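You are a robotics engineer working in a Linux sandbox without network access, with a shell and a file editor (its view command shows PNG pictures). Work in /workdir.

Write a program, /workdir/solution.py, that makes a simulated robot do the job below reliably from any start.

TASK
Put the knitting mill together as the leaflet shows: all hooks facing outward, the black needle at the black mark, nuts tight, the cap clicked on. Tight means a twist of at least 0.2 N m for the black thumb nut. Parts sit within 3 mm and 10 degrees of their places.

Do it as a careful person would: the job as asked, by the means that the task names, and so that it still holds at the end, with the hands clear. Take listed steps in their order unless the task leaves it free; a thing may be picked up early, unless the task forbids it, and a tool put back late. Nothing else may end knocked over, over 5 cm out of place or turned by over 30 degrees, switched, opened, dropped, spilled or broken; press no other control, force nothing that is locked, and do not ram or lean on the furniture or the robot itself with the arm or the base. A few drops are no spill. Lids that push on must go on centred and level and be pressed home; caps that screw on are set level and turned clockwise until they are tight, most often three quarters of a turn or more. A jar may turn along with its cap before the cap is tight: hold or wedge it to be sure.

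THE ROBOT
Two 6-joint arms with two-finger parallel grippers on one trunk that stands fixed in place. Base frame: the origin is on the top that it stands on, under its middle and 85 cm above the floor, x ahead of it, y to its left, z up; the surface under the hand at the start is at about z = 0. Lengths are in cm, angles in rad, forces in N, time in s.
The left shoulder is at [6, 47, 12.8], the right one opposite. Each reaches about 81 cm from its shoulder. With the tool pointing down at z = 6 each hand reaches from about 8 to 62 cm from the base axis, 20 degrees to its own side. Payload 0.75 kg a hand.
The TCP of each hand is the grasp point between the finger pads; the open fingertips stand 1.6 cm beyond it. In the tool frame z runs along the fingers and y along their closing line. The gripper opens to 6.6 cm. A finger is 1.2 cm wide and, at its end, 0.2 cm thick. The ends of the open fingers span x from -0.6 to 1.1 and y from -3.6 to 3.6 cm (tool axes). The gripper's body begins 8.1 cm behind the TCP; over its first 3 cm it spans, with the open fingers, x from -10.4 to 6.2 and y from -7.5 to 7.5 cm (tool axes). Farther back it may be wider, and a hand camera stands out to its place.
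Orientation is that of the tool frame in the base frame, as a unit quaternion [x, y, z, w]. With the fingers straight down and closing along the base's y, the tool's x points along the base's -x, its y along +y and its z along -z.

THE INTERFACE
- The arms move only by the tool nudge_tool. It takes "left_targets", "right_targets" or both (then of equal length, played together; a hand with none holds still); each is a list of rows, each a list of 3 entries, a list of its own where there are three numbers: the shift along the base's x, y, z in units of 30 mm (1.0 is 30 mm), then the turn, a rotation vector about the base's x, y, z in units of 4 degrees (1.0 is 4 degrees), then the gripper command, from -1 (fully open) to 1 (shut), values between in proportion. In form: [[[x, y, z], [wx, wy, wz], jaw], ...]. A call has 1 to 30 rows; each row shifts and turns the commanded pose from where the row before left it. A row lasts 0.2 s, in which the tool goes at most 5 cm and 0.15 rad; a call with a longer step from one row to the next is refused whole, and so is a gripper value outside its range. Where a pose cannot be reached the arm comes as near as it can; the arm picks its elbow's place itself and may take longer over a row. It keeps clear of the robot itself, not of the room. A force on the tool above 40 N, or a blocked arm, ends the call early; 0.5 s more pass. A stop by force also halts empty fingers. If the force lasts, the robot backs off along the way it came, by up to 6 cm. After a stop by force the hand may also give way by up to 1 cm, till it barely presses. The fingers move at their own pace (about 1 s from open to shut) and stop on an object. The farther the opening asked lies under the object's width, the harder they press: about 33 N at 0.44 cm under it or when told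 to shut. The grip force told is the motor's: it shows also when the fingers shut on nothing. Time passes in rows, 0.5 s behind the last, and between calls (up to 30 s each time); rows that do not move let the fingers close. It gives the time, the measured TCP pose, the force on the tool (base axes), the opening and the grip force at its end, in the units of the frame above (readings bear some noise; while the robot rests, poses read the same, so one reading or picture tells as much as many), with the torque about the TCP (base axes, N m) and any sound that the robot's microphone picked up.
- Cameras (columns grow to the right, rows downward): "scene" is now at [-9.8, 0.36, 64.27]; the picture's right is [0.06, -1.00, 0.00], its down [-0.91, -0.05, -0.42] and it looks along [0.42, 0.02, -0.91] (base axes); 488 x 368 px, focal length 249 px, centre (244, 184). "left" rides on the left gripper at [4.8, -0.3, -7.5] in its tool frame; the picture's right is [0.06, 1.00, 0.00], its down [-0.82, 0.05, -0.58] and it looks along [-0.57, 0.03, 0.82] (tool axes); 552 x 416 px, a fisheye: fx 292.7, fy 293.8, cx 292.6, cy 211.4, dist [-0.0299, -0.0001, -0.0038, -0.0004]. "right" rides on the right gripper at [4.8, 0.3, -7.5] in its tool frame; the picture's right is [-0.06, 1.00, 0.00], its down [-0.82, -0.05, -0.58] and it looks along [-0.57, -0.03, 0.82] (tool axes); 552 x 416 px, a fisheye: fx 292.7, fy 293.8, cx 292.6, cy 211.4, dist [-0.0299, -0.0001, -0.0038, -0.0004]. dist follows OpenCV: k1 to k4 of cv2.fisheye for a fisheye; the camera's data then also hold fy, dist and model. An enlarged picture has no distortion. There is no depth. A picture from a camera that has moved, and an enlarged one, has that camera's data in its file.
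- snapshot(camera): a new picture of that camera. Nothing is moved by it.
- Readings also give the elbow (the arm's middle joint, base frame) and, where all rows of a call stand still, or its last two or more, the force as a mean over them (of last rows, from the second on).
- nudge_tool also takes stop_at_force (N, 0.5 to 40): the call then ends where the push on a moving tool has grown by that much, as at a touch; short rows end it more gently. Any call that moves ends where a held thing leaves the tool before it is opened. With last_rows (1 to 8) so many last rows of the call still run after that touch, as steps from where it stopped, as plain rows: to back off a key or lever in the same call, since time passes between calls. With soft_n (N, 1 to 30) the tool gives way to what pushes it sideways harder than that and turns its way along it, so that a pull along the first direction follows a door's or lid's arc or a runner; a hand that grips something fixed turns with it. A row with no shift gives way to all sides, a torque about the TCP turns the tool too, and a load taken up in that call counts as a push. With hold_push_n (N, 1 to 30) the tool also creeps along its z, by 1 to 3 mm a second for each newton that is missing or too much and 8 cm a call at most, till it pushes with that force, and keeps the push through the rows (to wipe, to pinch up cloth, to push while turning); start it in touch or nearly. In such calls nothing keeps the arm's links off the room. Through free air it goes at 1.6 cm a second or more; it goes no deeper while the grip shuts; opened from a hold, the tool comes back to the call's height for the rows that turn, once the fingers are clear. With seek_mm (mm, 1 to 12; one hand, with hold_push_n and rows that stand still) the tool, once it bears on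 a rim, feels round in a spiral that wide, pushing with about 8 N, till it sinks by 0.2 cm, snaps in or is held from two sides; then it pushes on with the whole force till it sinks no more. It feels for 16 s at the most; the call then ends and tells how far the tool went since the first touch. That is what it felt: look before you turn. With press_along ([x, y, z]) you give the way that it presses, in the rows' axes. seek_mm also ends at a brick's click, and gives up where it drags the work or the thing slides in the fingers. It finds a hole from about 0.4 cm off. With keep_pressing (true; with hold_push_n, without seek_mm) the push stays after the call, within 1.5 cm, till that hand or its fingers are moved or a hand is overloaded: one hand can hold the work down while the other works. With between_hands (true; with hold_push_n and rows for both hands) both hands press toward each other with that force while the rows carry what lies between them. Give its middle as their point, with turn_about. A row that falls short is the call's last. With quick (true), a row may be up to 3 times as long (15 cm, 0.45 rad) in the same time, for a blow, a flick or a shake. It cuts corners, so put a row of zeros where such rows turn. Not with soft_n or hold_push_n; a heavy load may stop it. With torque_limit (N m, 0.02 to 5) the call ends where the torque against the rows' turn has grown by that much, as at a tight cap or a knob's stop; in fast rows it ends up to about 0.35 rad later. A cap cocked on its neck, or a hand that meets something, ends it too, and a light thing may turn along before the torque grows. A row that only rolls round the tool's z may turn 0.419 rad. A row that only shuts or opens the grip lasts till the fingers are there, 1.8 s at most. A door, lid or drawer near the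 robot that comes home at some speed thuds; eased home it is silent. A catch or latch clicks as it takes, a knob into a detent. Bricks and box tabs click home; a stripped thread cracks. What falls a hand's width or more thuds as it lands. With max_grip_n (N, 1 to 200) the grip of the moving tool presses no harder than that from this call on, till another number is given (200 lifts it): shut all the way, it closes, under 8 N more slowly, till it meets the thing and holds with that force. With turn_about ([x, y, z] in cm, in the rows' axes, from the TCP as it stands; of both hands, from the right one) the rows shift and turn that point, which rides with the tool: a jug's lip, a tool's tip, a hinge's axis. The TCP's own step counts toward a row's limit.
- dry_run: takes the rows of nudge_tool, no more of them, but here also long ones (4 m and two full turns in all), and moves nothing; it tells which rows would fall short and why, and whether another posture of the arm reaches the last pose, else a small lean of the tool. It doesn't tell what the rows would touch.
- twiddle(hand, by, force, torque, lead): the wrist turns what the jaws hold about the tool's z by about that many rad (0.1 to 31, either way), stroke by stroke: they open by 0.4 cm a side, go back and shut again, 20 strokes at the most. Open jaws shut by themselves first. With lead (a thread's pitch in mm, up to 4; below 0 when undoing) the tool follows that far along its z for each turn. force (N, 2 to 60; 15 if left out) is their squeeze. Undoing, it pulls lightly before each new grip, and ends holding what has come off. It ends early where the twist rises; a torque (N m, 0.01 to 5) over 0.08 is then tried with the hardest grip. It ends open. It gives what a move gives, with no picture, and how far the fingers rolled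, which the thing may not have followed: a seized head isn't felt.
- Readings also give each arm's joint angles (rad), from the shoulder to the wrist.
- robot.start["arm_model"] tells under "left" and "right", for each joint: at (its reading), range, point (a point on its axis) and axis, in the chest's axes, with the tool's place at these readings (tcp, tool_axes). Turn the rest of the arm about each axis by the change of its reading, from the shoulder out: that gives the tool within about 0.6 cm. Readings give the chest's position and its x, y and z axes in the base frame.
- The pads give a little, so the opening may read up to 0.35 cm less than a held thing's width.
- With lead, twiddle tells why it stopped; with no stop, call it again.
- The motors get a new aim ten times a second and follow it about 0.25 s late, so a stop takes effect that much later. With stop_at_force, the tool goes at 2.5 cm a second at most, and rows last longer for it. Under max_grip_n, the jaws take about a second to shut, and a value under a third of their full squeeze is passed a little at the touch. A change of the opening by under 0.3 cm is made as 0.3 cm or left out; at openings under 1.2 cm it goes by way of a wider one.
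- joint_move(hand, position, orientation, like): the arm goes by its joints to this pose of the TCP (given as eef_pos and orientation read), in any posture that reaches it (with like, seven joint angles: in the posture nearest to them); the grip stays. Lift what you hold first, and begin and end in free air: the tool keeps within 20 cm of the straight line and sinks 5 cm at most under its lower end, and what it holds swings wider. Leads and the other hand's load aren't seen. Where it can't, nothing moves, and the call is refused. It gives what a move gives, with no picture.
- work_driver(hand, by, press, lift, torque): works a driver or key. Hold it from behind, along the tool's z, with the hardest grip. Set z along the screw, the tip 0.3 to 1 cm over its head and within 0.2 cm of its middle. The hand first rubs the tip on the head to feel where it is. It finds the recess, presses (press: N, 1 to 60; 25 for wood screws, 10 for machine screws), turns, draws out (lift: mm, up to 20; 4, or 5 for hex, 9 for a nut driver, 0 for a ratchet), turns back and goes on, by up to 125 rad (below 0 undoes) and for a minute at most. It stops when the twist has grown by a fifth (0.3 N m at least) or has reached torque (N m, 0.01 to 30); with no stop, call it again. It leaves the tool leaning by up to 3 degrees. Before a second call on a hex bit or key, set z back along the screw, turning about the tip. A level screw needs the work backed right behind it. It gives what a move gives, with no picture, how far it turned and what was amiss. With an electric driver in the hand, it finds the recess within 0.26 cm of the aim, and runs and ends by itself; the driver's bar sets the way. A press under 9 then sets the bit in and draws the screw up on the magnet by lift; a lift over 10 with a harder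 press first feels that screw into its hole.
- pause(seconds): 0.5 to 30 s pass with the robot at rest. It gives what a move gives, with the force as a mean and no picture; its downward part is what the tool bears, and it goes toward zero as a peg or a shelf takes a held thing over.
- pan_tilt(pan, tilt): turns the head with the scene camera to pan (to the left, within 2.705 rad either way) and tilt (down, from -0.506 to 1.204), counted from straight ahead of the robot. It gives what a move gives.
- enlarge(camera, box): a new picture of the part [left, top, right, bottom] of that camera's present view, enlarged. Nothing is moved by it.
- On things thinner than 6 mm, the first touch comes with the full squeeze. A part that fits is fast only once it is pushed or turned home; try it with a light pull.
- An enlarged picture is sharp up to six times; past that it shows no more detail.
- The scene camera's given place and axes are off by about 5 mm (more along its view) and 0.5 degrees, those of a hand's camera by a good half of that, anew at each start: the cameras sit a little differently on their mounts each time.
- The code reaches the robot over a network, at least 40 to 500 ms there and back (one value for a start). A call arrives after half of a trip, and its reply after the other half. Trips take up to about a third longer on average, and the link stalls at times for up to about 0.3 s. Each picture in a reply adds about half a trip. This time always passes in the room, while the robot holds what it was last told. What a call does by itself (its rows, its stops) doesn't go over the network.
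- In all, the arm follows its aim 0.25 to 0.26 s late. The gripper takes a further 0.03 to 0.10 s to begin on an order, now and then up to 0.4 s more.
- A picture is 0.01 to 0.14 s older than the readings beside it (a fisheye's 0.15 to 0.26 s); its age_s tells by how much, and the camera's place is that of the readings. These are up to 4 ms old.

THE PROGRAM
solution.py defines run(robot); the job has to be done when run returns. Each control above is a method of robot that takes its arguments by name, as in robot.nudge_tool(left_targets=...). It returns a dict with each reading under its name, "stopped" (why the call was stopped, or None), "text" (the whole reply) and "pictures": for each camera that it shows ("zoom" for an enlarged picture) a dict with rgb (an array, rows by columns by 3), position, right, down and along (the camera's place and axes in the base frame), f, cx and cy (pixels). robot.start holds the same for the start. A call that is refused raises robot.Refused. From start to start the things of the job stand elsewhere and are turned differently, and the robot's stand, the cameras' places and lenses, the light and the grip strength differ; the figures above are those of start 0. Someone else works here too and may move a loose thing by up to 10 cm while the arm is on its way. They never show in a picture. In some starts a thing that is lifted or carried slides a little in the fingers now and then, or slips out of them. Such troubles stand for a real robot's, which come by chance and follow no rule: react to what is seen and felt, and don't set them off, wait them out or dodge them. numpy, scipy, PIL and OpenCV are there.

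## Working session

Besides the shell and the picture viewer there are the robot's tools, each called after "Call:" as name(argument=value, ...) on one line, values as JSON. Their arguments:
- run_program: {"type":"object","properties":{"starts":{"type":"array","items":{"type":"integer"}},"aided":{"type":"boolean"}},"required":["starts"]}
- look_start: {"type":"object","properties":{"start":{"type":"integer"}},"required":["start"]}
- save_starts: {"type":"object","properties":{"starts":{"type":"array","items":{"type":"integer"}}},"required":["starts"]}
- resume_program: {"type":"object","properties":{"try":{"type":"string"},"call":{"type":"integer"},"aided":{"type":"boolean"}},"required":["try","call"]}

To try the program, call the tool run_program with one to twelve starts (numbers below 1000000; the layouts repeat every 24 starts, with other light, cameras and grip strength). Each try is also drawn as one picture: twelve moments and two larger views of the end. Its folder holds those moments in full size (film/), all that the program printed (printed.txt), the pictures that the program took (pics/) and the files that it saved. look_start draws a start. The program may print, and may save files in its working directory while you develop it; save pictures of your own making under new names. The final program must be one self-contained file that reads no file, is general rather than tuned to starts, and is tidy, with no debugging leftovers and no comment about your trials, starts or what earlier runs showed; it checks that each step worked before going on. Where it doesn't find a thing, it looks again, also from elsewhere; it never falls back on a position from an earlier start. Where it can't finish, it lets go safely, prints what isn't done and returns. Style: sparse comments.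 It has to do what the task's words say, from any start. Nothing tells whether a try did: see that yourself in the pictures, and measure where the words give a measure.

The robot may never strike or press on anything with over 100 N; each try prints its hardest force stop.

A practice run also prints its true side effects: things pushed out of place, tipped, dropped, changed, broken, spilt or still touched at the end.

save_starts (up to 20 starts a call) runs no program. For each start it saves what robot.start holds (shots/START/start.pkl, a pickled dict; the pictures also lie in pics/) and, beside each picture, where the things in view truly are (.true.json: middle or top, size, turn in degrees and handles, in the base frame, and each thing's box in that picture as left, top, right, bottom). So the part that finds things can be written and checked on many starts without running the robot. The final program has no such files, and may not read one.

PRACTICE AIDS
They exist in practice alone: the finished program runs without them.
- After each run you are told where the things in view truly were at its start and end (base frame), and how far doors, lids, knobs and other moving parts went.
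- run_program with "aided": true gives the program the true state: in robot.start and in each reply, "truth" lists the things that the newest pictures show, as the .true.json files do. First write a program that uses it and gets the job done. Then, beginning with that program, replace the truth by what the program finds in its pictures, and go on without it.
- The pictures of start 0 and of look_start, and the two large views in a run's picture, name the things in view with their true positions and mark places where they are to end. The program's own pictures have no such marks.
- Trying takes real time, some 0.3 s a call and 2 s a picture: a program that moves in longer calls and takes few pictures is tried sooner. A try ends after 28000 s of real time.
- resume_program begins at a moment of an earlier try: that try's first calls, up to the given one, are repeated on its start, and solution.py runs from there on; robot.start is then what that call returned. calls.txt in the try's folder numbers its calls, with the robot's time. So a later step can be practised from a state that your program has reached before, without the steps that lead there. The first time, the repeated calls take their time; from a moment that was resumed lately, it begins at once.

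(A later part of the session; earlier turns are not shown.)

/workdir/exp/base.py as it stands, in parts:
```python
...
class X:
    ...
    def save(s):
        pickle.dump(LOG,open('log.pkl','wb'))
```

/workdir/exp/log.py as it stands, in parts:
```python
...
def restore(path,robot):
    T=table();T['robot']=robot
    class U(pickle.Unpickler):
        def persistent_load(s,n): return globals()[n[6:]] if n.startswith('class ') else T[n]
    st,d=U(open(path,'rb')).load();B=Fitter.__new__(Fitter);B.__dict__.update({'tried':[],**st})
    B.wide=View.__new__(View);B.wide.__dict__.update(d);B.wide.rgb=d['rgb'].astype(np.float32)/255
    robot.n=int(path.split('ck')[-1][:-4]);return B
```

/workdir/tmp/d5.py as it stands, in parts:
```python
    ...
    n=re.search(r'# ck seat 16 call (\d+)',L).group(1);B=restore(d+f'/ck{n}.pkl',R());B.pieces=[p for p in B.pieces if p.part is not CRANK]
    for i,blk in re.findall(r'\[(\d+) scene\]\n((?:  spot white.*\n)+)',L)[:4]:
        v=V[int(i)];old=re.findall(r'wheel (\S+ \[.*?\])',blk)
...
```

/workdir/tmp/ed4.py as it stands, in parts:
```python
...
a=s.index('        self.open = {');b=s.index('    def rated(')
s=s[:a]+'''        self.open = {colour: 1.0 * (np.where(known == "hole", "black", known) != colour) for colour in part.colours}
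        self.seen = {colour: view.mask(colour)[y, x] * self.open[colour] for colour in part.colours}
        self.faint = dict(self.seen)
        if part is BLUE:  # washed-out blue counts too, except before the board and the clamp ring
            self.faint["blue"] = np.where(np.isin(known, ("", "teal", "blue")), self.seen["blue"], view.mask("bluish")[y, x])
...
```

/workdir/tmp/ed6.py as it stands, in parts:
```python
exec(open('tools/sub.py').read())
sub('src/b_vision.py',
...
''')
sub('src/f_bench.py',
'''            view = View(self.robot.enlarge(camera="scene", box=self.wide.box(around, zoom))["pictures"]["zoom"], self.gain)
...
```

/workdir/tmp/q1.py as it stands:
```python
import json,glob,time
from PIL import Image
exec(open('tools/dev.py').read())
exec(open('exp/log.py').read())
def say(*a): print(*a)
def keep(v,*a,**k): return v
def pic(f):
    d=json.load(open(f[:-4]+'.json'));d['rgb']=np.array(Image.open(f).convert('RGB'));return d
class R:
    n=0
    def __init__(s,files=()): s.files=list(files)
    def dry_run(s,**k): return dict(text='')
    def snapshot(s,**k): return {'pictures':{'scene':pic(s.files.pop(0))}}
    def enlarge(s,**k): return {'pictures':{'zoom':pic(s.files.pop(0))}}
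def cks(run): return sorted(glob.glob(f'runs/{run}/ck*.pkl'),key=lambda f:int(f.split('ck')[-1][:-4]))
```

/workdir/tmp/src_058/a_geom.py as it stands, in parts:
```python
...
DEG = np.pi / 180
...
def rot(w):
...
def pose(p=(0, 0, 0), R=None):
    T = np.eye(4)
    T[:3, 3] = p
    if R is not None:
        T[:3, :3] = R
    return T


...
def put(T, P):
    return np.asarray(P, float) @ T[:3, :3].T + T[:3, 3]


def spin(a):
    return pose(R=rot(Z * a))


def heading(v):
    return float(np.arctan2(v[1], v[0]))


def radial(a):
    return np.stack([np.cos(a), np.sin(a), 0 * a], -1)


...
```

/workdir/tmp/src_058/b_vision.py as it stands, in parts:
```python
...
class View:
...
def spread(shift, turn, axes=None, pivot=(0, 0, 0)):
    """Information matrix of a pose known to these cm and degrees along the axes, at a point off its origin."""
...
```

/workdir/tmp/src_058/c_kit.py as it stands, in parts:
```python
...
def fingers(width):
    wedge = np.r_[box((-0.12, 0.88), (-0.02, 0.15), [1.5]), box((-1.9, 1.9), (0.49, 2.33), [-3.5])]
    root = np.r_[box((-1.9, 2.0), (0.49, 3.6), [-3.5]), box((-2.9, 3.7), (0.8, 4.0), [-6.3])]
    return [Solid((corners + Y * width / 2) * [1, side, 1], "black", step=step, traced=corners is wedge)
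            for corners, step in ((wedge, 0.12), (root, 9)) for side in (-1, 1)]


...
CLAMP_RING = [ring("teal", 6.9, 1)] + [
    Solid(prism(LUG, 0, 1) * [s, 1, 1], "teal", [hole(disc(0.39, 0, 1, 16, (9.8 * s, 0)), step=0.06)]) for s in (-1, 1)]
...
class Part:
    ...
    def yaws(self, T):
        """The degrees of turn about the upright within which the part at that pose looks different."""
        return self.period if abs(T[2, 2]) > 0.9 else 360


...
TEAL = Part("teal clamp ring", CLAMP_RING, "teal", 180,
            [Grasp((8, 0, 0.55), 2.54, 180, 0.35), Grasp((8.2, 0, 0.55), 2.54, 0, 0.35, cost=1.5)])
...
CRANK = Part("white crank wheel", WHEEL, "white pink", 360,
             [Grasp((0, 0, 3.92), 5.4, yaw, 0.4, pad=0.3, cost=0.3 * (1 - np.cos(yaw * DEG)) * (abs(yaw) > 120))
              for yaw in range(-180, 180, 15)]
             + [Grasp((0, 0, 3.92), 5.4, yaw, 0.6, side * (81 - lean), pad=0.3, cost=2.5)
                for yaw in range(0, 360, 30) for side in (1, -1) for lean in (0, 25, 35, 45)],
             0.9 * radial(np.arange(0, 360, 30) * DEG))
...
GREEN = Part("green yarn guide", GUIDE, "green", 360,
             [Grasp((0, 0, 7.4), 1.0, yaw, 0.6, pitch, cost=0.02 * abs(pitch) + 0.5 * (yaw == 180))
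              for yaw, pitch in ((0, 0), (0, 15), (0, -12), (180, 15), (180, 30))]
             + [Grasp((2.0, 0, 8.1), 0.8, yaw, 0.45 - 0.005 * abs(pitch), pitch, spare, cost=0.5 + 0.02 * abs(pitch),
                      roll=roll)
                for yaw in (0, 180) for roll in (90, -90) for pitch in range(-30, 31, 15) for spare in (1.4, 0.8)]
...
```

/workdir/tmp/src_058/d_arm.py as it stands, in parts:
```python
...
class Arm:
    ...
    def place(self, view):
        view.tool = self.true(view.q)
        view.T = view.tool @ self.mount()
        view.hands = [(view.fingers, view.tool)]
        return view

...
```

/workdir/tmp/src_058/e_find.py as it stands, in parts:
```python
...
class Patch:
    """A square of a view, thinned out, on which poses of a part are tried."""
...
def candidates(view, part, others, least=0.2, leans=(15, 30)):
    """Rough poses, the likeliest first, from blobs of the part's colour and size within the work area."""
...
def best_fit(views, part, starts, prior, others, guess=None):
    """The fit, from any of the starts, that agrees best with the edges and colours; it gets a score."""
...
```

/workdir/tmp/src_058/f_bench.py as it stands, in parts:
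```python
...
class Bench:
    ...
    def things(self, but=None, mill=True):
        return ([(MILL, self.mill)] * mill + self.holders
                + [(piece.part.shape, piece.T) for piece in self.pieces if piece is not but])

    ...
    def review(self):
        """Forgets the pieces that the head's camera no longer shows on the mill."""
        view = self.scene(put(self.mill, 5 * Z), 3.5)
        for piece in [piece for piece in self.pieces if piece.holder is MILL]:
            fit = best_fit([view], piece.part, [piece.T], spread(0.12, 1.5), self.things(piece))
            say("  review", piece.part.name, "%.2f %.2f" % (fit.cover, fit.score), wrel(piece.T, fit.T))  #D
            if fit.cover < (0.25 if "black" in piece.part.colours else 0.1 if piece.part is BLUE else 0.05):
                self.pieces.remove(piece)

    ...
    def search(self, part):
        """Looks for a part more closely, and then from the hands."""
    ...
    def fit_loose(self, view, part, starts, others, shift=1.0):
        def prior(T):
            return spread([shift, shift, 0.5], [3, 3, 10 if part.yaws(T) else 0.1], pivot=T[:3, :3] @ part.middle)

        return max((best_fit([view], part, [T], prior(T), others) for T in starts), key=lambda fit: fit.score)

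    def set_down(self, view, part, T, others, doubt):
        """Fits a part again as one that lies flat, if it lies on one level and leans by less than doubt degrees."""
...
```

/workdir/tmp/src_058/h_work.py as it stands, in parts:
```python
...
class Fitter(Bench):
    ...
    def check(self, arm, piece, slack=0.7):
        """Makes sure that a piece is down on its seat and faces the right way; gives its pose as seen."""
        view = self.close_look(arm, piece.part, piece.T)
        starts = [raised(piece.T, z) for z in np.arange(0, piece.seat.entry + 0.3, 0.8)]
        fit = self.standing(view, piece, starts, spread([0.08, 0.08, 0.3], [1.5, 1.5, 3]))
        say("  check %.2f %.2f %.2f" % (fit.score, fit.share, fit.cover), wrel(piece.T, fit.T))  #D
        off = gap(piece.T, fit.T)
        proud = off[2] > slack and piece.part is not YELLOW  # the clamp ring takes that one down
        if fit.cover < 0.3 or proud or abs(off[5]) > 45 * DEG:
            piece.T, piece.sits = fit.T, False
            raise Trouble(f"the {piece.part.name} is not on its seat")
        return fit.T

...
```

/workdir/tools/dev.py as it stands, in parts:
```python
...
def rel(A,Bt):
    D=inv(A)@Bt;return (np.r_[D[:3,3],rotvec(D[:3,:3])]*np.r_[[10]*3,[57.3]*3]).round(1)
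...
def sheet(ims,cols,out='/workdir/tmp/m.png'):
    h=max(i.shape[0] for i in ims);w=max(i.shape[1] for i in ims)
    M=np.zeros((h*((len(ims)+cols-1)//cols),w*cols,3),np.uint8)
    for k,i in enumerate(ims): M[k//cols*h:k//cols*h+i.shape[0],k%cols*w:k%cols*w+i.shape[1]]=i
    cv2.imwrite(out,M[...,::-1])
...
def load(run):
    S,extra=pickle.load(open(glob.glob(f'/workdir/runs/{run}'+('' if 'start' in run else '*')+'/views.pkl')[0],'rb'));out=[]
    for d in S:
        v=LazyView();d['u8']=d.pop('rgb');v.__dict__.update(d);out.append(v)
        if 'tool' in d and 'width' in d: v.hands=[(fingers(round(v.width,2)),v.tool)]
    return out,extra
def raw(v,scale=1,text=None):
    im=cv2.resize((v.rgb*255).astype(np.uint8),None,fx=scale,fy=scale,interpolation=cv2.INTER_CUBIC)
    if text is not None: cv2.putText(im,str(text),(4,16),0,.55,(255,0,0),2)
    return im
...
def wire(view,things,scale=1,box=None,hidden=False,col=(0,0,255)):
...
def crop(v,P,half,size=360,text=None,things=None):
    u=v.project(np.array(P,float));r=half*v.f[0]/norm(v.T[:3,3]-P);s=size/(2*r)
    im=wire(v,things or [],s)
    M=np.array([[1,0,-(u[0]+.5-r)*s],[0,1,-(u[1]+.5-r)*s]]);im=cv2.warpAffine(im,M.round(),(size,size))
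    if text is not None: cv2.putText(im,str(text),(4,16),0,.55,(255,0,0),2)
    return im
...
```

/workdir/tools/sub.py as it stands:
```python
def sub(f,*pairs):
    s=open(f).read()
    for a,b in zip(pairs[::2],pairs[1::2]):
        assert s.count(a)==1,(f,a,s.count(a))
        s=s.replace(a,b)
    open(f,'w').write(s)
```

```bash
cd /workdir; grep -vE 'sink|review|spot|scene|rack|track|^white|^red|^orange|^green|^black|# ck' runs/058_start111/log.txt | awk '/call 110/{f=1} f' | cut -c1-150 | head -60; cat > tmp/r1.py <<'E'
exec(open('tools/dev.py').read())
import glob
from PIL import Image
V,ex=load('058_start111')
fs=sorted(glob.glob('runs/058_start111/pics/*right*.png')+glob.glob('runs/058_start111/pics/*zoom*.png'))
print([f.split('/')[-1] for f in fs if 'right' in f][-14:])
r=[f for f in fs if 'right' in f][-10:]
ims=[raw(V[32],1,32),raw(V[27],1,27)]+[np.array(Image.open(f).convert('RGB')) for f in r[:4]]
sheet(ims,3)
E
python3 tmp/r1.py
```

```text
== 1 teal clamp ring right cost 2.98 t 223.3 call 110  yaw/lean [(49, 18), (-60, 0)]
  leaning 0.74 against 0.50
  rival 0.62 against 0.62
  inspect 0.62 0.50 0.93 [  5.7  12.5  13.7 -29.9  10.1  -5.2]
== 1 teal clamp ring right cost 0.45 t 247.3 call 112  yaw/lean [(40, 29), (120, 0)]
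  leaning 0.28 against 0.34
  inspect 0.50 0.37 0.52 [ -7.5 -11.8 -12.1  23.2 -10.5 -12.4]
== 1 teal clamp ring right cost 1.11 t 252.2 call 114  yaw/lean [(32, 18), (120, 0)]
  leaning 0.50 against 0.48
  inspect 0.49 0.41 0.47 [-0.9 -0.5 -0.5  0.9 -0.3  1.7]
  at grasp [ 0.1  0.  -0.3  0.1 -0.1  0.1]
  width 0.0 [-0.6  0.2 -0.8 -0.  -0.   0.1]
!! the teal clamp ring was missed t 264.3 call 120 [[], []]
teal clamp ring [ 242.6 -143.2   40.7   15.9    8.6   45.7]
== 1 teal clamp ring right cost 3.00 t 272.1 call 135  yaw/lean [(46, 18), (120, 0)]
  leaning 0.36 against 0.44
  rival 0.21 against 0.46
  inspect 0.46 0.38 0.43 [-3.3  0.2  1.2  0.9 -0.2  4.1]
  at grasp [ 0.3  0.2  0.7 -0.1 -0.   0.1]
  width 0.0 [-0.1  0.4 -0.4  0.1 -0.   0.2]
!! the teal clamp ring was missed t 302.8 call 141 [[], []]
teal clamp ring [ 242.5 -143.1   41.1   16.1    8.4   47. ]
== 1 teal clamp ring right cost 3.57 t 311.2 call 156  yaw/lean [(47, 18), (-60, 0)]
  leaning 0.75 against 0.53
  rival 0.66 against 0.69
  inspect 0.69 0.54 0.93 [  4.7  11.9  12.8 -29.2   9.5  -3.7]
== 1 teal clamp ring right cost 1.04 t 335.0 call 158  yaw/lean [(40, 28), (120, 0)]
  leaning 0.28 against 0.35
  inspect 0.50 0.39 0.51 [ -6.5 -11.5 -11.4  23.4  -9.7 -11.9]
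== 1 teal clamp ring right cost 2.92 t 339.8 call 160  yaw/lean [(32, 18), (120, 0)]
  leaning 0.49 against 0.49
  inspect 0.49 0.41 0.47 [-1.2 -0.3 -1.   0.8 -0.4  2.1]
  at grasp [-0.   0.3  0.1  0.3  0.2  0.3]
  width 0.0 [-0.1  0.1 -0.3  0.2  0.3  0.3]
!! the teal clamp ring was missed t 351.7 call 166 [[], []]
teal clamp ring [ 242.3 -143.1   41.2   15.2    9.7   37.2]
== 1 teal clamp ring right cost 4.76 t 359.5 call 181  yaw/lean [(38, 18), (120, 0)]
  leaning 0.34 against 0.47
  rival 0.49 against 0.49
  inspect 0.49 0.41 0.45 [-2.9  0.1  0.7  0.6  0.   2.9]
  at grasp [-0.1  0.5  0.   0.1  0.3  0.2]
  width 0.0 [ 0.2 -0.4 -1.   0.2  0.4 -0.2]
!! the teal clamp ring was missed t 389.7 call 187 [[], []]
teal clamp ring [ 242.5 -143.1   41.1   16.     8.5   46. ]
Traceback (most recent call last):
  File "solution.py", line 2009, in run
    try: body(B,robot)
         ~~~~^^^^^^^^^
  File "solution.py", line 2041, in body
    B.assemble()
    ~~~~~~~~~~^^
  File "solution.py", line 1942, in assemble
    raise Trouble(f"the {seat.part.name} could not be fitted")
<run_path>.Trouble: the teal clamp ring could not be fitted

['000_right.png', '046_right.png', '049_right.png', '053_right.png', '056_right.png', '059_right.png', '061_right.png', '064_right.png', '139_right.png', '190_right.png']
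```

View /workdir/tmp/m.png

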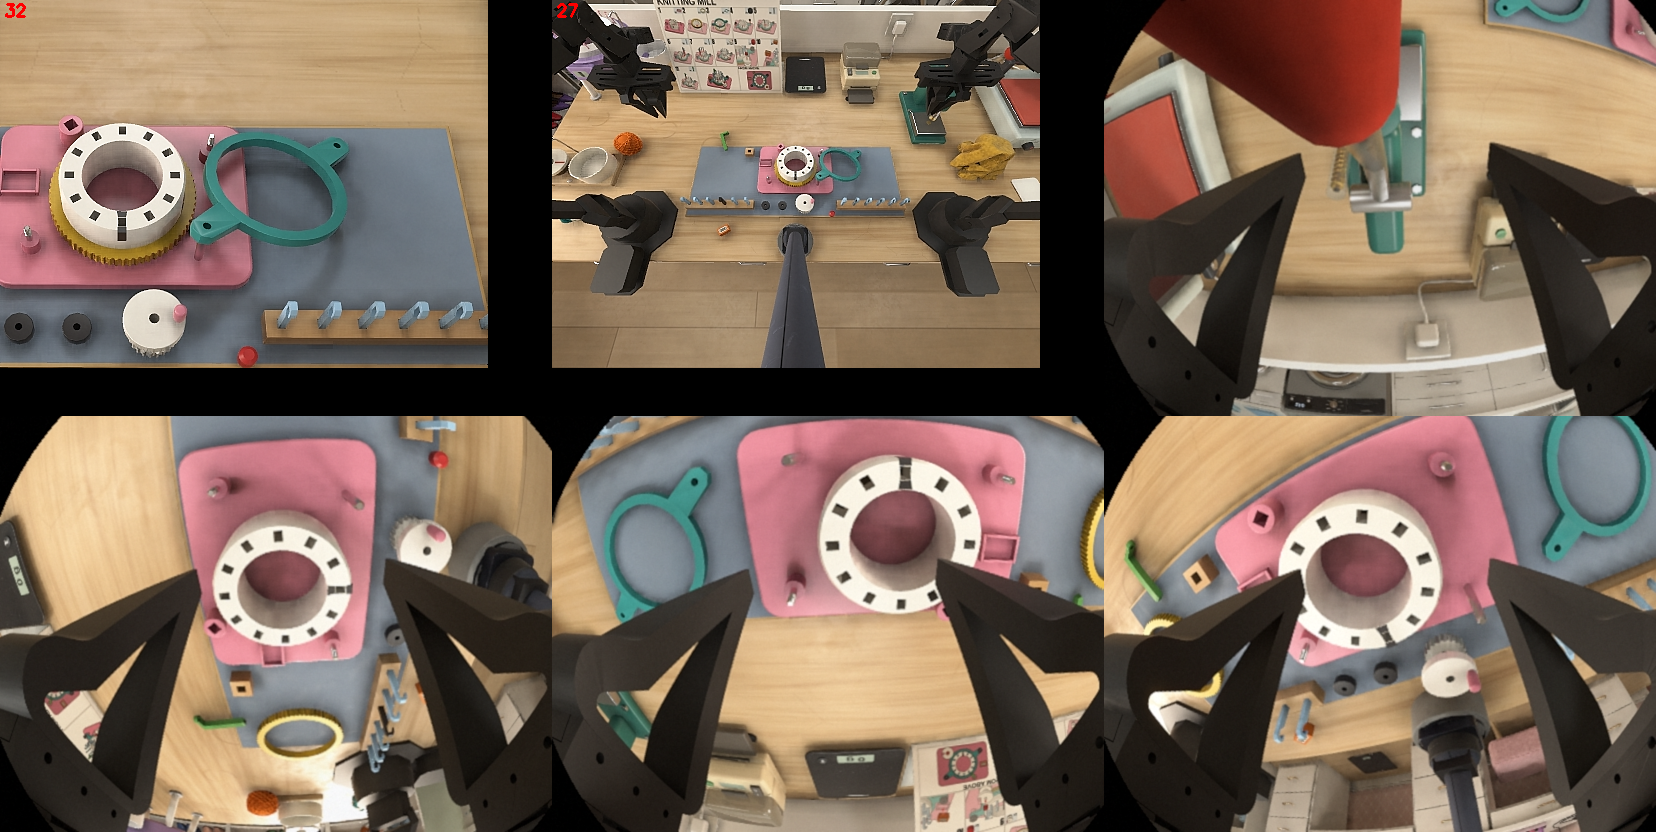

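```bash
cd /workdir; ls -l --time-style=full-iso runs/058_start68/log.txt runs/058_start113/log.txt | cut -c30-; ls runs/058_start111/pics | grep png | sed -n '38,200p' | tr '\n' ' '; sed -n '88,116p' runs/058_start111/calls.txt | cut -c1-120; cat runs/058_start111/pics/139_right.json | head -c 600; ls runs/058_start111/*.pkl
```

```text
1 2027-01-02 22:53:55.970146134 +0000 runs/058_start113/log.txt
0 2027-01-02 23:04:42.888813666 +0000 runs/058_start68/log.txt
106_zoom.png 107_zoom.png 108_zoom.png 109_zoom.png 111_zoom.png 112_zoom.png 113_zoom.png 116_zoom.png 126_scene.png 127_zoom.png 128_zoom.png 129_zoom.png 130_zoom.png 131_zoom.png 132_zoom.png 133_zoom.png 135_zoom.png 136_zoom.png 137_zoom.png 139_right.png 142_zoom.png 144_zoom.png 154_scene.png 155_zoom.png 156_zoom.png 157_zoom.png 158_zoom.png 159_zoom.png 160_zoom.png 161_zoom.png 162_zoom.png 164_zoom.png 165_zoom.png 167_zoom.png 177_scene.png 178_zoom.png 179_zoom.png 180_zoom.png 181_zoom.png 182_zoom.png 183_zoom.png 184_zoom.png 185_zoom.png 186_zoom.png 187_zoom.png 190_right.png 192_zoom.png 194_zoom.png 204_scene.png 205_zoom.png 206_zoom.png 207_zoom.png 208_zoom.png 209_zoom.png 210_zoom.png 211_zoom.png 212_zoom.png 213_zoom.png 214_zoom.png 217_zoom.png 226_scene.png 227_zoom.png 228_zoom.png 229_zoom.png 230_zoom.png 231_zoom.png 232_zoom.png 233_zoom.png 234_zoom.png 235_zoom.png 236_zoom.png 88 199.3 s enlarge
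89 200.5 s enlarge
90 207.0 s nudge_tool
91 207.2 s enlarge
92 210.4 s nudge_tool
93 211.8 s nudge_tool
94 213.3 s nudge_tool
95 214.8 s nudge_tool
96 216.0 s nudge_tool
97 217.1 s nudge_tool
98 219.2 s nudge_tool
99 223.3 s nudge_tool
100 223.6 s snapshot
101 224.0 s enlarge
102 224.5 s enlarge
103 227.4 s enlarge
104 227.9 s enlarge
105 228.6 s enlarge
106 232.8 s enlarge
107 236.1 s enlarge
108 238.4 s enlarge
109 240.1 s enlarge
110 241.3 s enlarge
111 247.3 s nudge_tool
112 247.6 s snapshot
113 252.2 s nudge_tool
114 252.4 s enlarge
115 256.7 s nudge_tool
116 256.9 s enlarge
{"position": [28.87, -13.07, 16.82], "right": [-0.6886, 0.6655, 0.2881], "down": [0.6942, 0.4898, 0.5276], "along": [0.2099, 0.5633, -0.7992], "f": 292.7, "cx": 292.6, "cy": 211.4, "fy": 293.8, "dist": [-0.0299, -0.0001, -0.0038, -0.0004], "model": "fisheye", "age_s": 0.173}runs/058_start111/ck110.pkl
runs/058_start111/ck112.pkl
runs/058_start111/ck114.pkl
runs/058_start111/ck120.pkl
runs/058_start111/ck135.pkl
runs/058_start111/ck141.pkl
runs/058_start111/ck156.pkl
runs/058_start111/ck158.pkl
runs/058_start111/ck160.pkl
runs/058_start111/ck166.pkl
runs/058_start111/ck181.pkl
runs/058_start111/ck187.pkl
runs/058_start111/ck202.pkl
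runs/058_start111/ck49.pkl
runs/058_start111/ck65.pkl
runs/058_start111/ck74.pkl
runs/058_start111/ck89.pkl
runs/058_start111/ck95.pkl
runs/058_start111/lag.pkl
runs/058_start111/views.pkl
```

```bash
cd /workdir; cat > tmp/r4.py <<'E'
exec(open('tmp/q1.py').read())
run='058_start111'
V,ex=load(run)
def handview(ck,f):
    B=restore(f'runs/{run}/ck{ck}.pkl',R());a=B.arms[1]
    v=View(pic(f'runs/{run}/pics/{f}.png'),a.gain);v.q,v.fingers=a.q,fingers(a.width)
    return B,a.place(v)
B,v1=handview(112,'139_right');B2,v2=handview(114,'142_zoom');B3,v3=handview(158,'190_right')
h=V[43];h.hands=[]
pc=[p for p in B.pieces if p.part is TEAL][0];others=B.things(pc)
B0=restore(f'runs/{run}/ck110.pkl',R());T0=[p for p in B0.pieces if p.part is TEAL][0].T
if __name__=='__main__':
  print(T0.round(2),'\n',pc.T.round(2))
  res=[]
  for lean in (0,15,30):
    for way in range(0,360,45) if lean else (0,):
        S=pose([24.2,-14.3,4.3],rot(radial(way*DEG)*lean*DEG)@rot(Z*47*DEG))
        f=best_fit([h,v1,v2],TEAL,[S],spread(1,10),others)
        sc=[best_fit([v],TEAL,[f.T],spread(.01,.1),others).score for v in (h,v1,v2)]
        res.append((sum(sc),lean,way,f.T,np.round(sc,2)))
  res.sort(key=lambda r:-r[0])
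  for r in res[:5]: print(r[1],r[2],r[4],r[3][:3,3],r[3][:3,2],heading(r[3][:3,0])/DEG)
  T=res[0][3];np.save('tmp/teal_true.npy',T)
  sheet([wire(v,[(CLAMP_RING,S)],1.2) for S in (T0,T) for v in (h,v1,v2)],3)
E
time python3 tmp/r4.py
```

```text
[[  0.65  -0.72   0.24  23.8 ]
 [  0.76   0.62  -0.19 -14.17]
 [ -0.01   0.3    0.95   4.1 ]
 [  0.     0.     0.     1.  ]] 
 [[  0.67  -0.63   0.41  24.37]
 [  0.57   0.78   0.27 -12.92]
 [ -0.48   0.05   0.87   5.47]
 [  0.     0.     0.     1.  ]]
15 45 [0.58 0.38 0.5 ] [ 23.64 -14.14   4.28] [ 0.25 -0.19  0.95] 42.20096205853816
30 45 [0.58 0.38 0.5 ] [ 23.64 -14.14   4.28] [ 0.25 -0.19  0.95] 42.13982077393503
15 270 [0.56 0.38 0.49] [ 23.64 -14.14   4.28] [ 0.25 -0.19  0.95] 44.08655714541288
15 90 [0.57 0.38 0.49] [ 23.63 -14.14   4.29] [ 0.25 -0.19  0.95] 46.86203745958548
0 0 [0.56 0.38 0.49] [ 23.63 -14.14   4.29] [ 0.25 -0.19  0.95] 45.93272314361674
real	0m5.308s
user	0m5.319s
sys	0m0.160s
```

View /workdir/tmp/m.png

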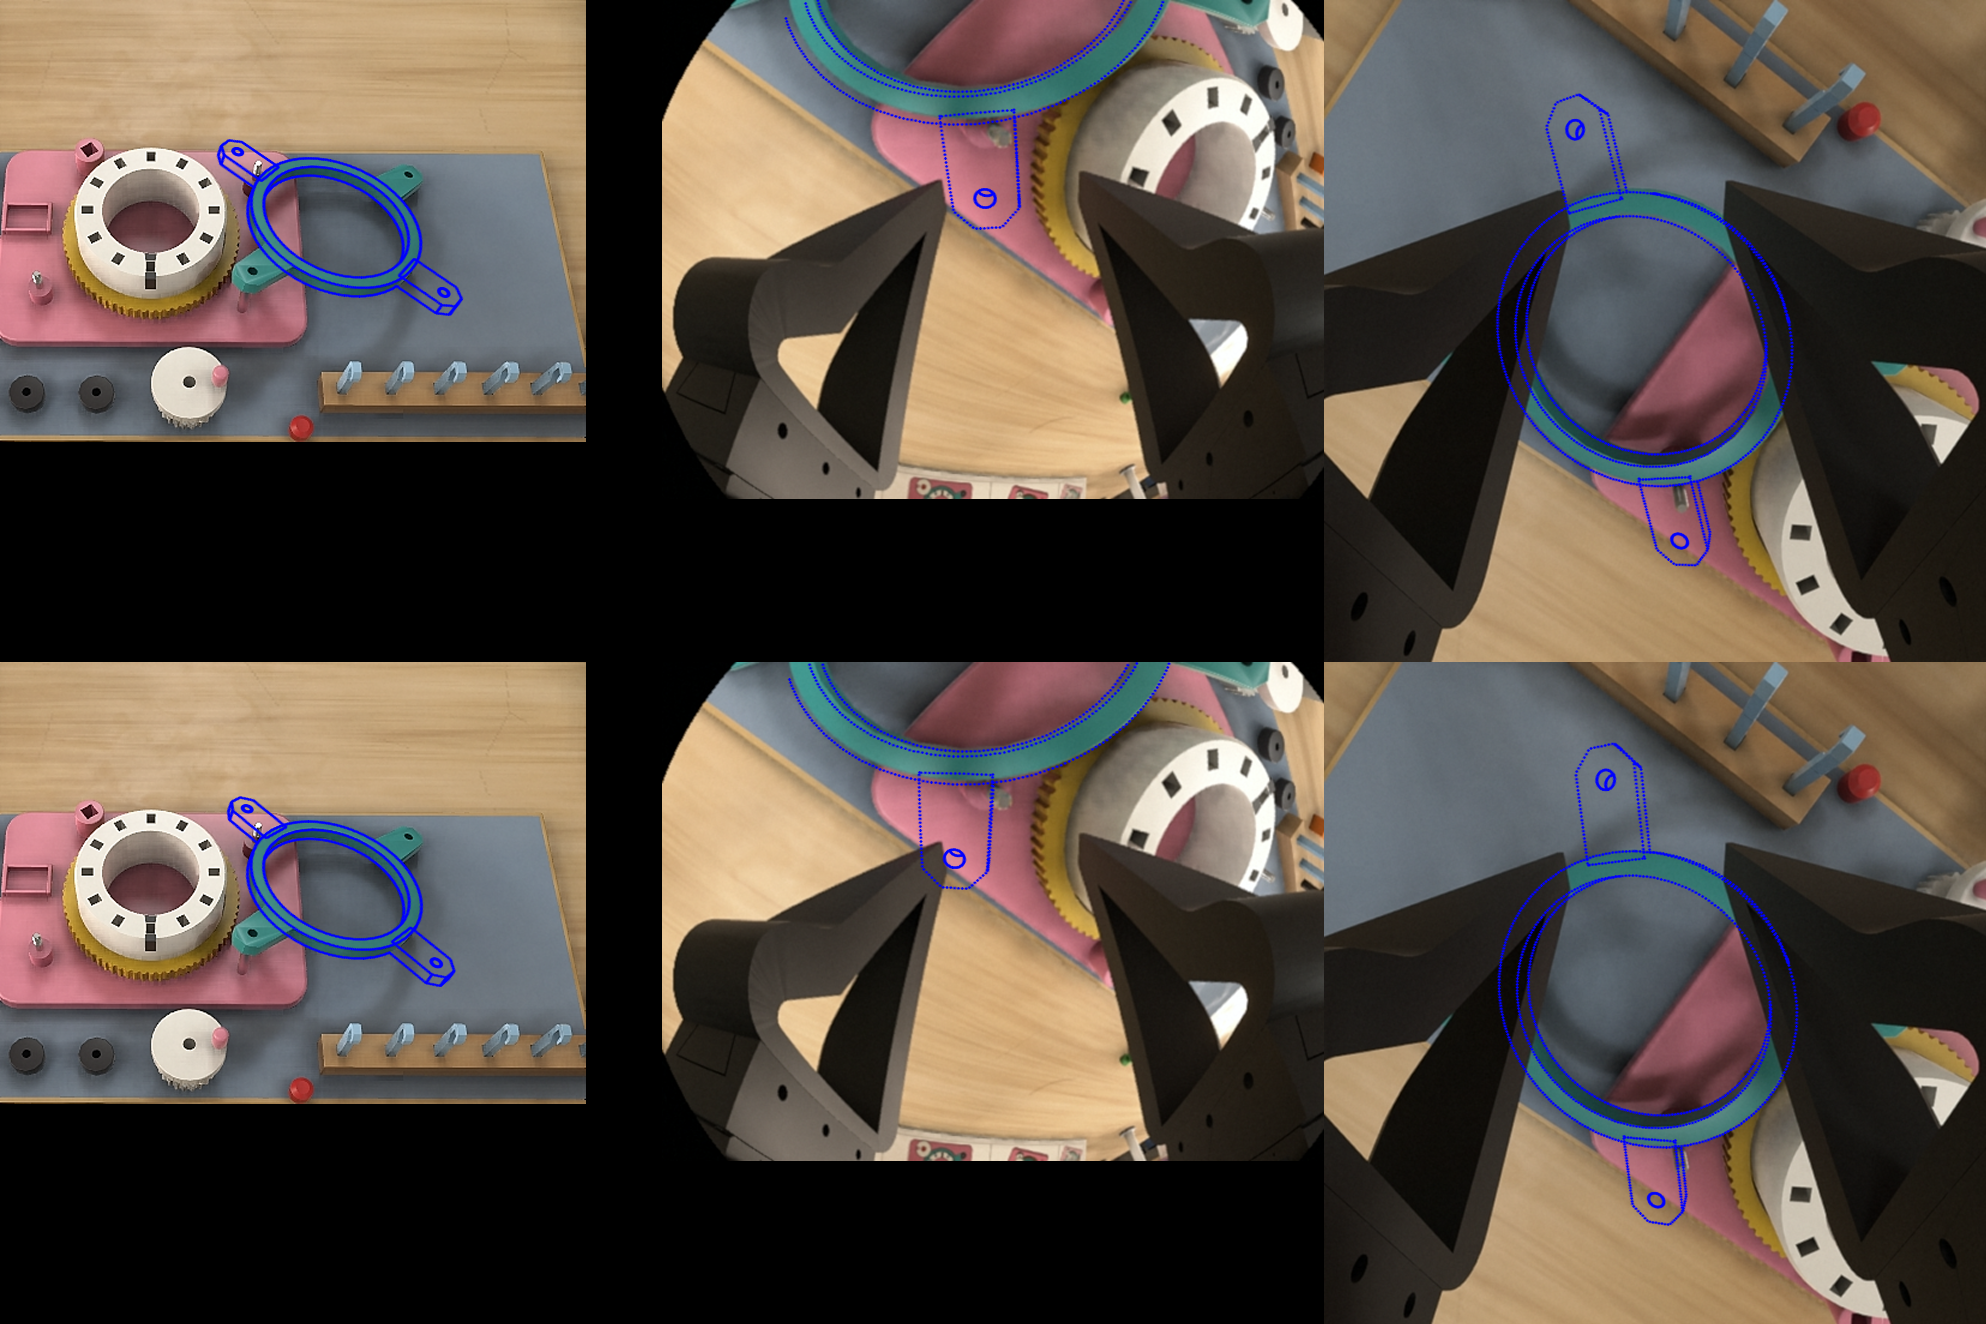

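```bash
cd /workdir; cat > tmp/ed.py <<'E'
exec(open('tools/sub.py').read())
sub('src/f_bench.py','''        def prior(T):
            return spread([shift, shift, 0.5], [3, 3, 10 if part.yaws(T) else 0.1], pivot=T[:3, :3] @ part.middle)

        return max((best_fit([view], part, [T], prior(T), others) for T in starts), key=lambda fit: fit.score)
''','''        """The best fit from the starts; a middling one is tried again, turned about the part's own axis."""
        def fitted(T):
            prior = spread([shift, shift, 0.5], [3, 3, 10 if part.yaws(T) else 0.1], pivot=T[:3, :3] @ part.middle)
            return best_fit([view], part, [T], prior, others)

        fit = max(map(fitted, starts), key=lambda fit: fit.score)
        if 0.3 < fit.score < 0.85 and part in (TEAL, CRANK, GREEN):
            patch = Patch(view, part, put(fit.T, part.middle), others)
            rival = fitted(max((fit.T @ spin(a * DEG) for a in range(0, part.period, 12)), key=patch.overlap))
            say("   spun %.2f against %.2f" % (rival.score, fit.score), rel(fit.T, rival.T))  #D
            fit = rival if rival.score > fit.score + 0.05 else fit
        return fit
''')
E
python3 tmp/ed.py; head -12 tools/dev.py | cut -c1-200; cat > tmp/r5.py <<'E'
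exec(open('tmp/q1.py').read())
import sys,re
# replay the head camera's close views of a part after a drop
def replay(run,part,ck,idx):
    V,ex=load(run);B=restore(f'runs/{run}/ck{ck}.pkl',R());B.pieces=[p for p in B.pieces if p.part is not part]
    v=V[idx];v.hands=[];out=None
    for starts in candidates(v,part,B.things())[:1]:
        fit=B.fit_loose(v,part,starts,B.things());out=B.set_down(v,part,fit.T,B.things(),25)
        print(run,'%.2f %.2f'%(fit.score,out.score),put(out.T,part.middle),out.T[2,:3])
    return crop(v,put(out.T,part.middle),part.radius*1.3,400,run,[(part.shape,out.T)]) if out else raw(v)[:400,:400]
ims=[replay('058_start111',TEAL,89,32)]
for s in (0,1,2,3,6,10,13,17,20):
    L=open(f'runs/055_start{s}/log.txt').read().split('\n');i=[k for k,l in enumerate(L) if l.startswith('!! dropped') or 'not on its seat' in l][0]
    j=[k for k in range(i,len(L)) if 'spot green' in L[k]][0];idx=int(re.search(r'\[(\d+) scene',L[j-1])[1]) if 'scene' in L[j-1] else None
    ck=[int(l.split()[-1]) for l in L[j:] if l.startswith('# ck')][0]
    print(L[j]);ims.append(replay(f'055_start{s}',GREEN,ck,idx))
sheet(ims,5)
E
time python3 tmp/r5.py
```

```text
import pickle,sys,glob,json
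from scipy.optimize import least_squares
LAGLOG=[];MOUTH=False
def say(*a): print(*a)
def keep(v,*a,**k): return v
def rel(A,Bt):
    D=inv(A)@Bt;return (np.r_[D[:3,3],rotvec(D[:3,:3])]*np.r_[[10]*3,[57.3]*3]).round(1)
def wrel(A,Bt): return (gap(A,Bt)*np.r_[[10]*3,[57.3]*3]).round(1)
for f in sorted(glob.glob('/workdir/src/*.py')): exec(open(f).read())
np.set_printoptions(precision=3, suppress=True, linewidth=200)
def oldviews(path):
    L=pickle.load(open(path,'rb'));out=[];last=None
   spun 0.94 against 0.63 [-0.2  1.2  1.   0.1 -0.  83.3]
058_start111 0.94 0.94 [ 23.9  -14.26   4.62] [0.3  0.05 0.95]
  spot green yarn guide 0.65 [20.57 11.85  4.79]
   spun 0.65 against 0.65 [ 0.2 -0.4 -1.8 -0.5  0.9 -0.5]
   spun 0.65 against 0.65 [-0.8  0.1 -1.4  0.1  1.5 -0. ]
055_start0 0.65 0.65 [19.59 11.51  6.49] [-0.   -0.03  1.  ]
  spot green yarn guide 0.47 [24.73  9.62  4.43]
   spun 0.63 against 0.45 [  0.4  -2.9   3.3  -4.6   5.6 126.1]
   spun 0.64 against 0.63 [-5.3  2.1  4.8  2.3  6.  -1.9]
055_start1 0.63 0.63 [26.2  10.    5.18] [-0.28  0.61  0.74]
  spot green yarn guide 0.64 [24.69 12.06  3.93]
   spun 0.80 against 0.64 [   1.2   -0.2   -1.8   -1.4    1.7 -117.8]
   spun 0.81 against 0.80 [-0.1  0.5 -0.6 -0.6 -0.2  0.1]
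055_start2 0.80 0.80 [24.27 10.36  5.47] [ 0.37 -0.48  0.79]
  spot green yarn guide 0.40 [19.41  8.84  4.72]
   spun 0.72 against 0.62 [ 3.1 -0.7 -0.3 -0.7  1.5 -2.5]
   spun 0.65 against 0.67 [ 0.7 -0.1 -2.7 -0.1  1.6 -1.3]
055_start3 0.72 0.67 [20.52  8.79  5.12] [-0.31 -0.37  0.88]
  spot green yarn guide 0.56 [23.11 11.64  5.15]
   spun 0.52 against 0.59 [13.6 -0.1  4.2 -0.3 -1.2 -5.7]
   spun 0.64 against 0.60 [ 0.8  0.  -2.   0.1 -2.3 -0.3]
055_start6 0.59 0.60 [21.49 11.77  5.87] [-0.14 -0.14  0.98]
  spot green yarn guide 0.77 [22.57 10.3   2.56]
   spun 0.85 against 0.73 [-0.1 -1.   0.  -0.1  0.1 86.8]
   spun 0.85 against 0.84 [ 0.  -0.  -0.   0.  -0.6 -0. ]
055_start10 0.85 0.84 [22.1  11.13  4.12] [ 0.97  0.21 -0.09]
  spot green yarn guide 0.77 [23.15  9.65  2.98]
   spun 0.80 against 0.77 [-0.3  1.4 -0.8  3.1  0.7  0. ]
   spun 0.84 against 0.80 [-0.1  0.7 -0.5  1.7  0.4 -0.5]
055_start13 0.77 0.80 [23.18  9.68  2.86] [-0.07 -0.99  0.14]
  spot green yarn guide 0.39 [19.53  8.88  4.25]
   spun 0.51 against 0.39 [ -3.    2.3  -0.6  -2.2   0.8 -73.5]
   spun 0.54 against 0.52 [-0.8 -0.1  1.2 -0.   0.5  0.2]
055_start17 0.51 0.52 [20.57  9.27  4.68] [-0.34 -0.53  0.78]
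  spot green yarn guide 0.74 [27.94  6.66  3.17]
   spun 0.45 against 0.75 [ -0.8   0.3   4.    0.1   0.1 -84. ]
   spun 0.68 against 0.71 [  0.1   0.3  -1.5   0.2   0.1 -86.9]
055_start20 0.75 0.71 [27.97  6.66  3.14] [-0.48 -0.87  0.06]
real	0m6.465s
user	0m4.897s
sys	0m0.472s
```

View /workdir/tmp/m.png

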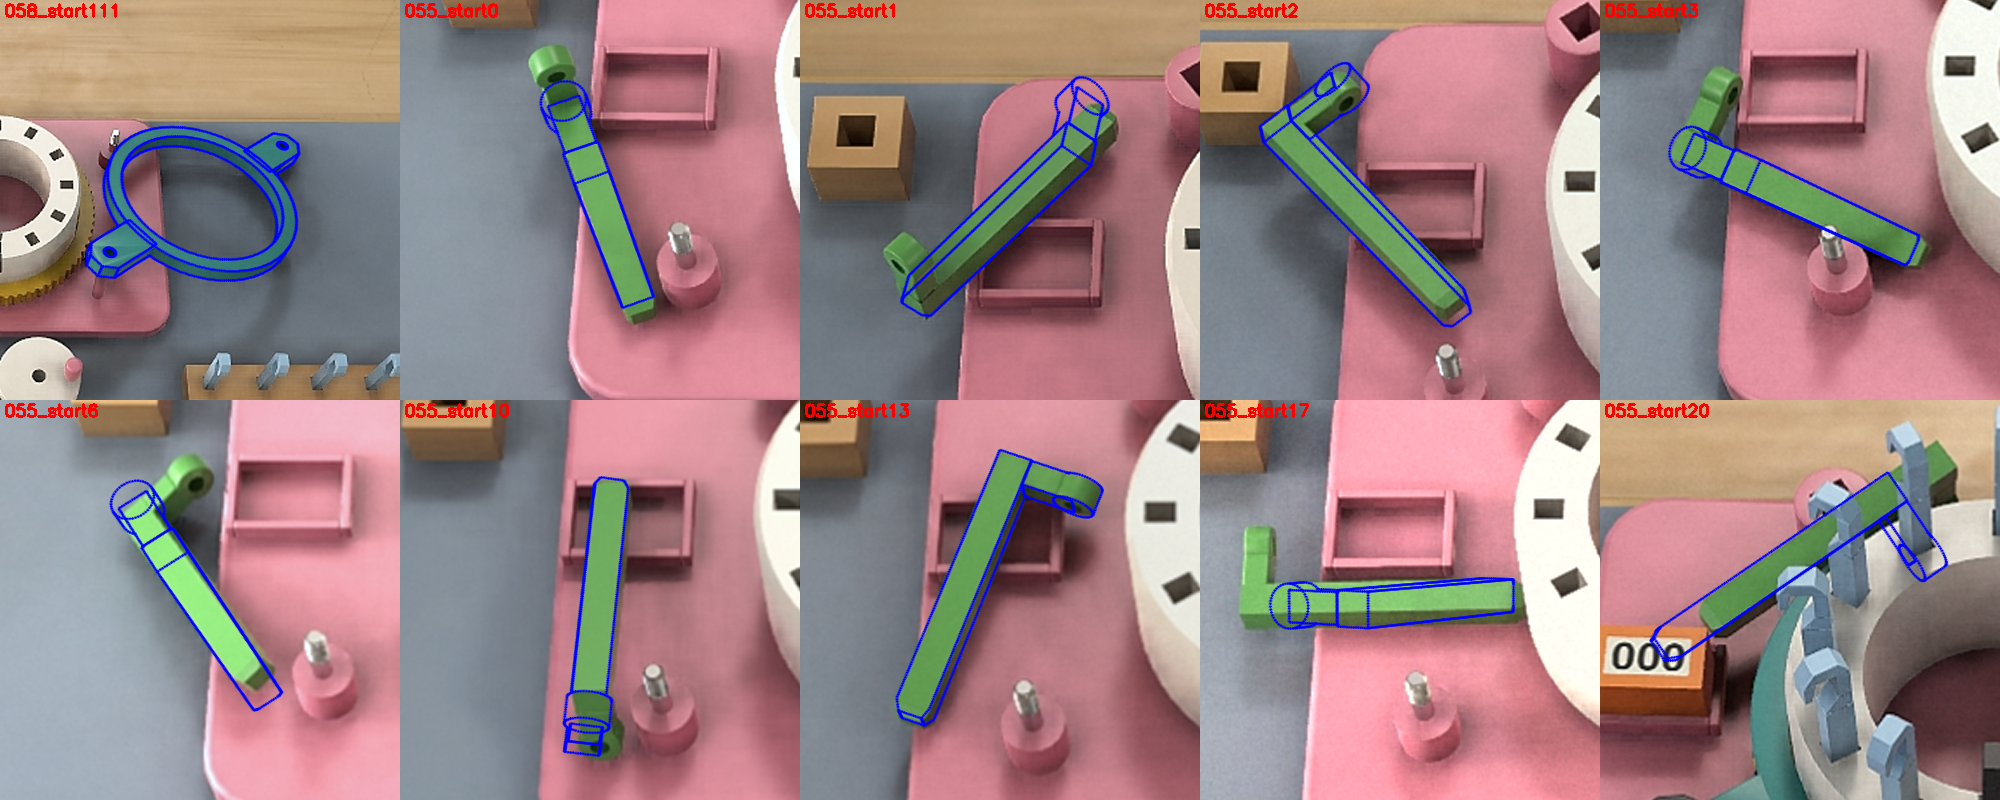

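```bash
cd /workdir; cat > tmp/r6.py <<'E'
import glob,re
n=0
for f in sorted(glob.glob('runs/0[3-5]*/log.txt')):
    L=open(f).read().split('\n');cur=''
    if any('DROP' in l for l in L) or not any(l.startswith('== 0 ') for l in L): continue
    n+=1
    for i,l in enumerate(L):
        if l.startswith('== '): cur=l[:30]
        if l.startswith('!!') and ('left the tool' in l or 'slipped' in l): print(f[5:-8],int(f.split('start')[1].split('/')[0])%24,cur,[x for x in L if x.startswith('DONE')])
print(n)
E
python3 tmp/r6.py; ls exp; grep -l DROP exp/*.py
```

```text
030_start13 13 == 0 yellow gear ring left cos ['DONE 0 t 1316.1 calls 715']
043_start37 13 == 0 yellow gear ring left cos []
043_start41 17 == 0 yellow gear ring left cos ['DONE 0 t 1586.2 calls 785']
043_start41 17 == 16 white crank wheel right  ['DONE 0 t 1586.2 calls 785']
046_start51 3 == 0 yellow gear ring left cos []
048_start79 7 == 16 white crank wheel right  []
048_start85 13 == 0 yellow gear ring left cos ['DONE 0 t 1646.4 calls 840']
052_start102 6 == 0 yellow gear ring left cos ['DONE 0 True t 1407.3 calls 742']
058_start111 15 == 1 teal clamp ring right cos []
98
base.py
drop.py
e10.py
e11.py
e12.py
e14.py
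e15.py
e16.py
e17.py
e19.py
e20.py
e21.py
e22.py
e23.py
e26.py
e28.py
e30.py
e31.py
e32.py
e33.py
e34.py
e35.py
e36.py
e37.py
e40.py
e41.py
e42.py
e43.py
kin0.py
log.py
exp/drop.py
exp/e33.py
exp/e41.py
exp/e42.py
```

```bash
cd /workdir; cat exp/drop.py; echo ----; cat exp/e33.py; echo ----; cat exp/e41.py; for r in 030_start13 043_start37 043_start41 046_start51 048_start79 048_start85 052_start102 058_start111; do grep -B3 -m1 'left the tool' runs/$r/log.txt | tail -1 | cut -c1-110; awk '/left the tool/{f=1} f&&/^(yellow|teal|white)/{print; n++} n>=2{exit}' runs/$r/log.txt; done
```

```text
TRAVEL=Fitter.travel
def dropping(self,arm,end,load=None,but=None):
    if load is not None and self.plan is not None and DROPS.get(self.plan.piece.part.name):
        s=DROPS[self.plan.piece.part.name].pop(0)
        self.park(*(o for o in self.arms if o is not arm));self.parked.discard(arm)
        a,b,_=self.route(arm,arm.true(),end,load,but)
        T=moved(a,gap(a,b)*s);arm.fly(a,T);say('== DROP',s,put(T@self.held,self.plan.piece.part.middle))
        arm.grip(min(OPEN,arm.width+0.6));arm.grip(0)
        raise Trouble('dropped')
    return TRAVEL(self,arm,end,load,but)
Fitter.travel=dropping
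Fitter.open_seats=lambda self:[s for s in WANT if s not in [p.seat for p in self.pieces if p.home]]
def body(B,robot):
    setup(int(abs(robot.start['left_eef_pos'][0])*100))
    B.prepare()
    B.assemble()
    say('DONE',len(B.open_seats()),'t',robot.t,'calls',robot.n)
    B.scene();B.scene(B.mill[:3,3]+4*Z,4)
run=guarded(body)
----
WANT=SEATS[:1];DROPS={}
def setup(k): DROPS[YELLOW.name]=[(0.2,0.35,0.5,0.65,0.8)[k%5]]
TRAVEL=Fitter.travel
def dropping(self,arm,end,load=None,but=None):
    if load is not None and self.plan is not None and DROPS.get(self.plan.piece.part.name):
        s=DROPS[self.plan.piece.part.name].pop(0)
        self.park(*(o for o in self.arms if o is not arm));self.parked.discard(arm)
        a,b,_=self.route(arm,arm.true(),end,load,but)
        T=moved(a,gap(a,b)*s);arm.fly(a,T);say('== DROP',s,put(T@self.held,self.plan.piece.part.middle))
        arm.grip(min(OPEN,arm.width+0.6));arm.grip(0)
        raise Trouble('dropped')
    return TRAVEL(self,arm,end,load,but)
Fitter.travel=dropping
Fitter.open_seats=lambda self:[s for s in WANT if s not in [p.seat for p in self.pieces if p.home]]
def body(B,robot):
    setup(int(abs(robot.start['left_eef_pos'][0])*100))
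    B.prepare()
    B.assemble()
    say('DONE',len(B.open_seats()),'t',robot.t,'calls',robot.n)
    B.scene();B.scene(B.mill[:3,3]+4*Z,4)
run=guarded(body)
----
WANT=SEATS[16:17];DROPS={}
def setup(k): DROPS[CRANK.name]=[((0.0,0.25,0.5,0.75,0.9)[k%5],(13.2,13.2,9,6)[k//5%4])]
TRAVEL=Fitter.travel
def dropping(self,arm,end,load=None,but=None):
    if load is not None and self.plan is not None and DROPS.get(self.plan.piece.part.name):
        s,z=DROPS[self.plan.piece.part.name].pop(0)
        self.park(*(o for o in self.arms if o is not arm));self.parked.discard(arm)
        a,b,_=self.route(arm,arm.true(),end,load,but)
        z=max(z,9) if s>.1 else z
        T=moved(a,gap(a,b)*s);T=raised(T,z-(T@self.held)[2,3]);arm.fly(a,T)
        arm.fly(T@pose(R=rot(Y*(25 if int(s*100)%2 else -25)*DEG)));say('== DROP',s,put(T@self.held,self.plan.piece.part.middle))
        arm.grip(min(OPEN,arm.width+0.6));arm.grip(0)
        raise Trouble('dropped')
    return TRAVEL(self,arm,end,load,but)
Fitter.travel=dropping
Fitter.open_seats=lambda self:[s for s in WANT if s not in [p.seat for p in self.pieces if p.home]]
def body(B,robot):
    setup(int(abs(robot.start['left_eef_pos'][0])*100))
    B.prepare()
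    B.assemble()
    say('DONE',len(B.open_seats()),'t',robot.t,'calls',robot.n)
    B.scene();B.scene(B.mill[:3,3]+4*Z,4)
run=guarded(body)
!! the left arm was stopped on its way: stopped in row 5 (left hand): the held thing left the tool; the comman
yellow gear ring [220.4 330.8   9.6  -0.5  -0.6  -0.5]
teal clamp ring [ 248.9 -241.2    8.8   -0.7    0.2  129.8]
!! the left arm was stopped on its way: stopped in row 4 (left hand): the held thing left the tool; the comman
yellow gear ring [223.7 323.6   8.9  -0.3  -0.6  -0.2]
teal clamp ring [ 249.6 -240.4    8.4   -0.5   -0.2  130.1]
!! the yellow gear ring slipped from the fingers t 142.1 call 56 [['stopped in row 6 (left hand): the held thi
yellow gear ring [232.  321.    9.6  -0.3  -0.4  -0. ]
teal clamp ring [ 249.  -240.9    8.6   -0.5   -0.2  130. ]
!! the yellow gear ring slipped from the fingers t 142.9 call 56 [['stopped in row 3 (left hand): the held thi
yellow gear ring [231.4 297.3   9.4  -0.3  -0.5   0.2]
teal clamp ring [ 249.1 -241.1    8.7   -0.6    0.1  129.9]
!! the right arm was stopped on its way: stopped in row 9 (right hand): the held thing left the tool; the comm
!! the yellow gear ring slipped from the fingers t 149.2 call 57 [['stopped in row 6 (left hand): the held thi
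yellow gear ring [210.3 312.8  11.1  -0.4  -0.5  -0.6]
teal clamp ring [ 249.  -241.1    8.8   -0.7    0.   130. ]
!! the left arm was stopped on its way: stopped in row 5 (left hand): the held thing left the tool; the comman
yellow gear ring [226.3 340.6  10.6  -7.4  -0.4  -0.1]
teal clamp ring [ 249.  -240.4    8.4   -0.3   -0.2  130. ]
!! the right arm was stopped on its way: stopped in row 10 (right hand): the held thing left the tool; the com
teal clamp ring [ 242.5 -143.2   40.9   16.1    8.4   46.6]
white crank wheel [108.9 -27.8   8.8   0.5  -0.2 -89.3]
```

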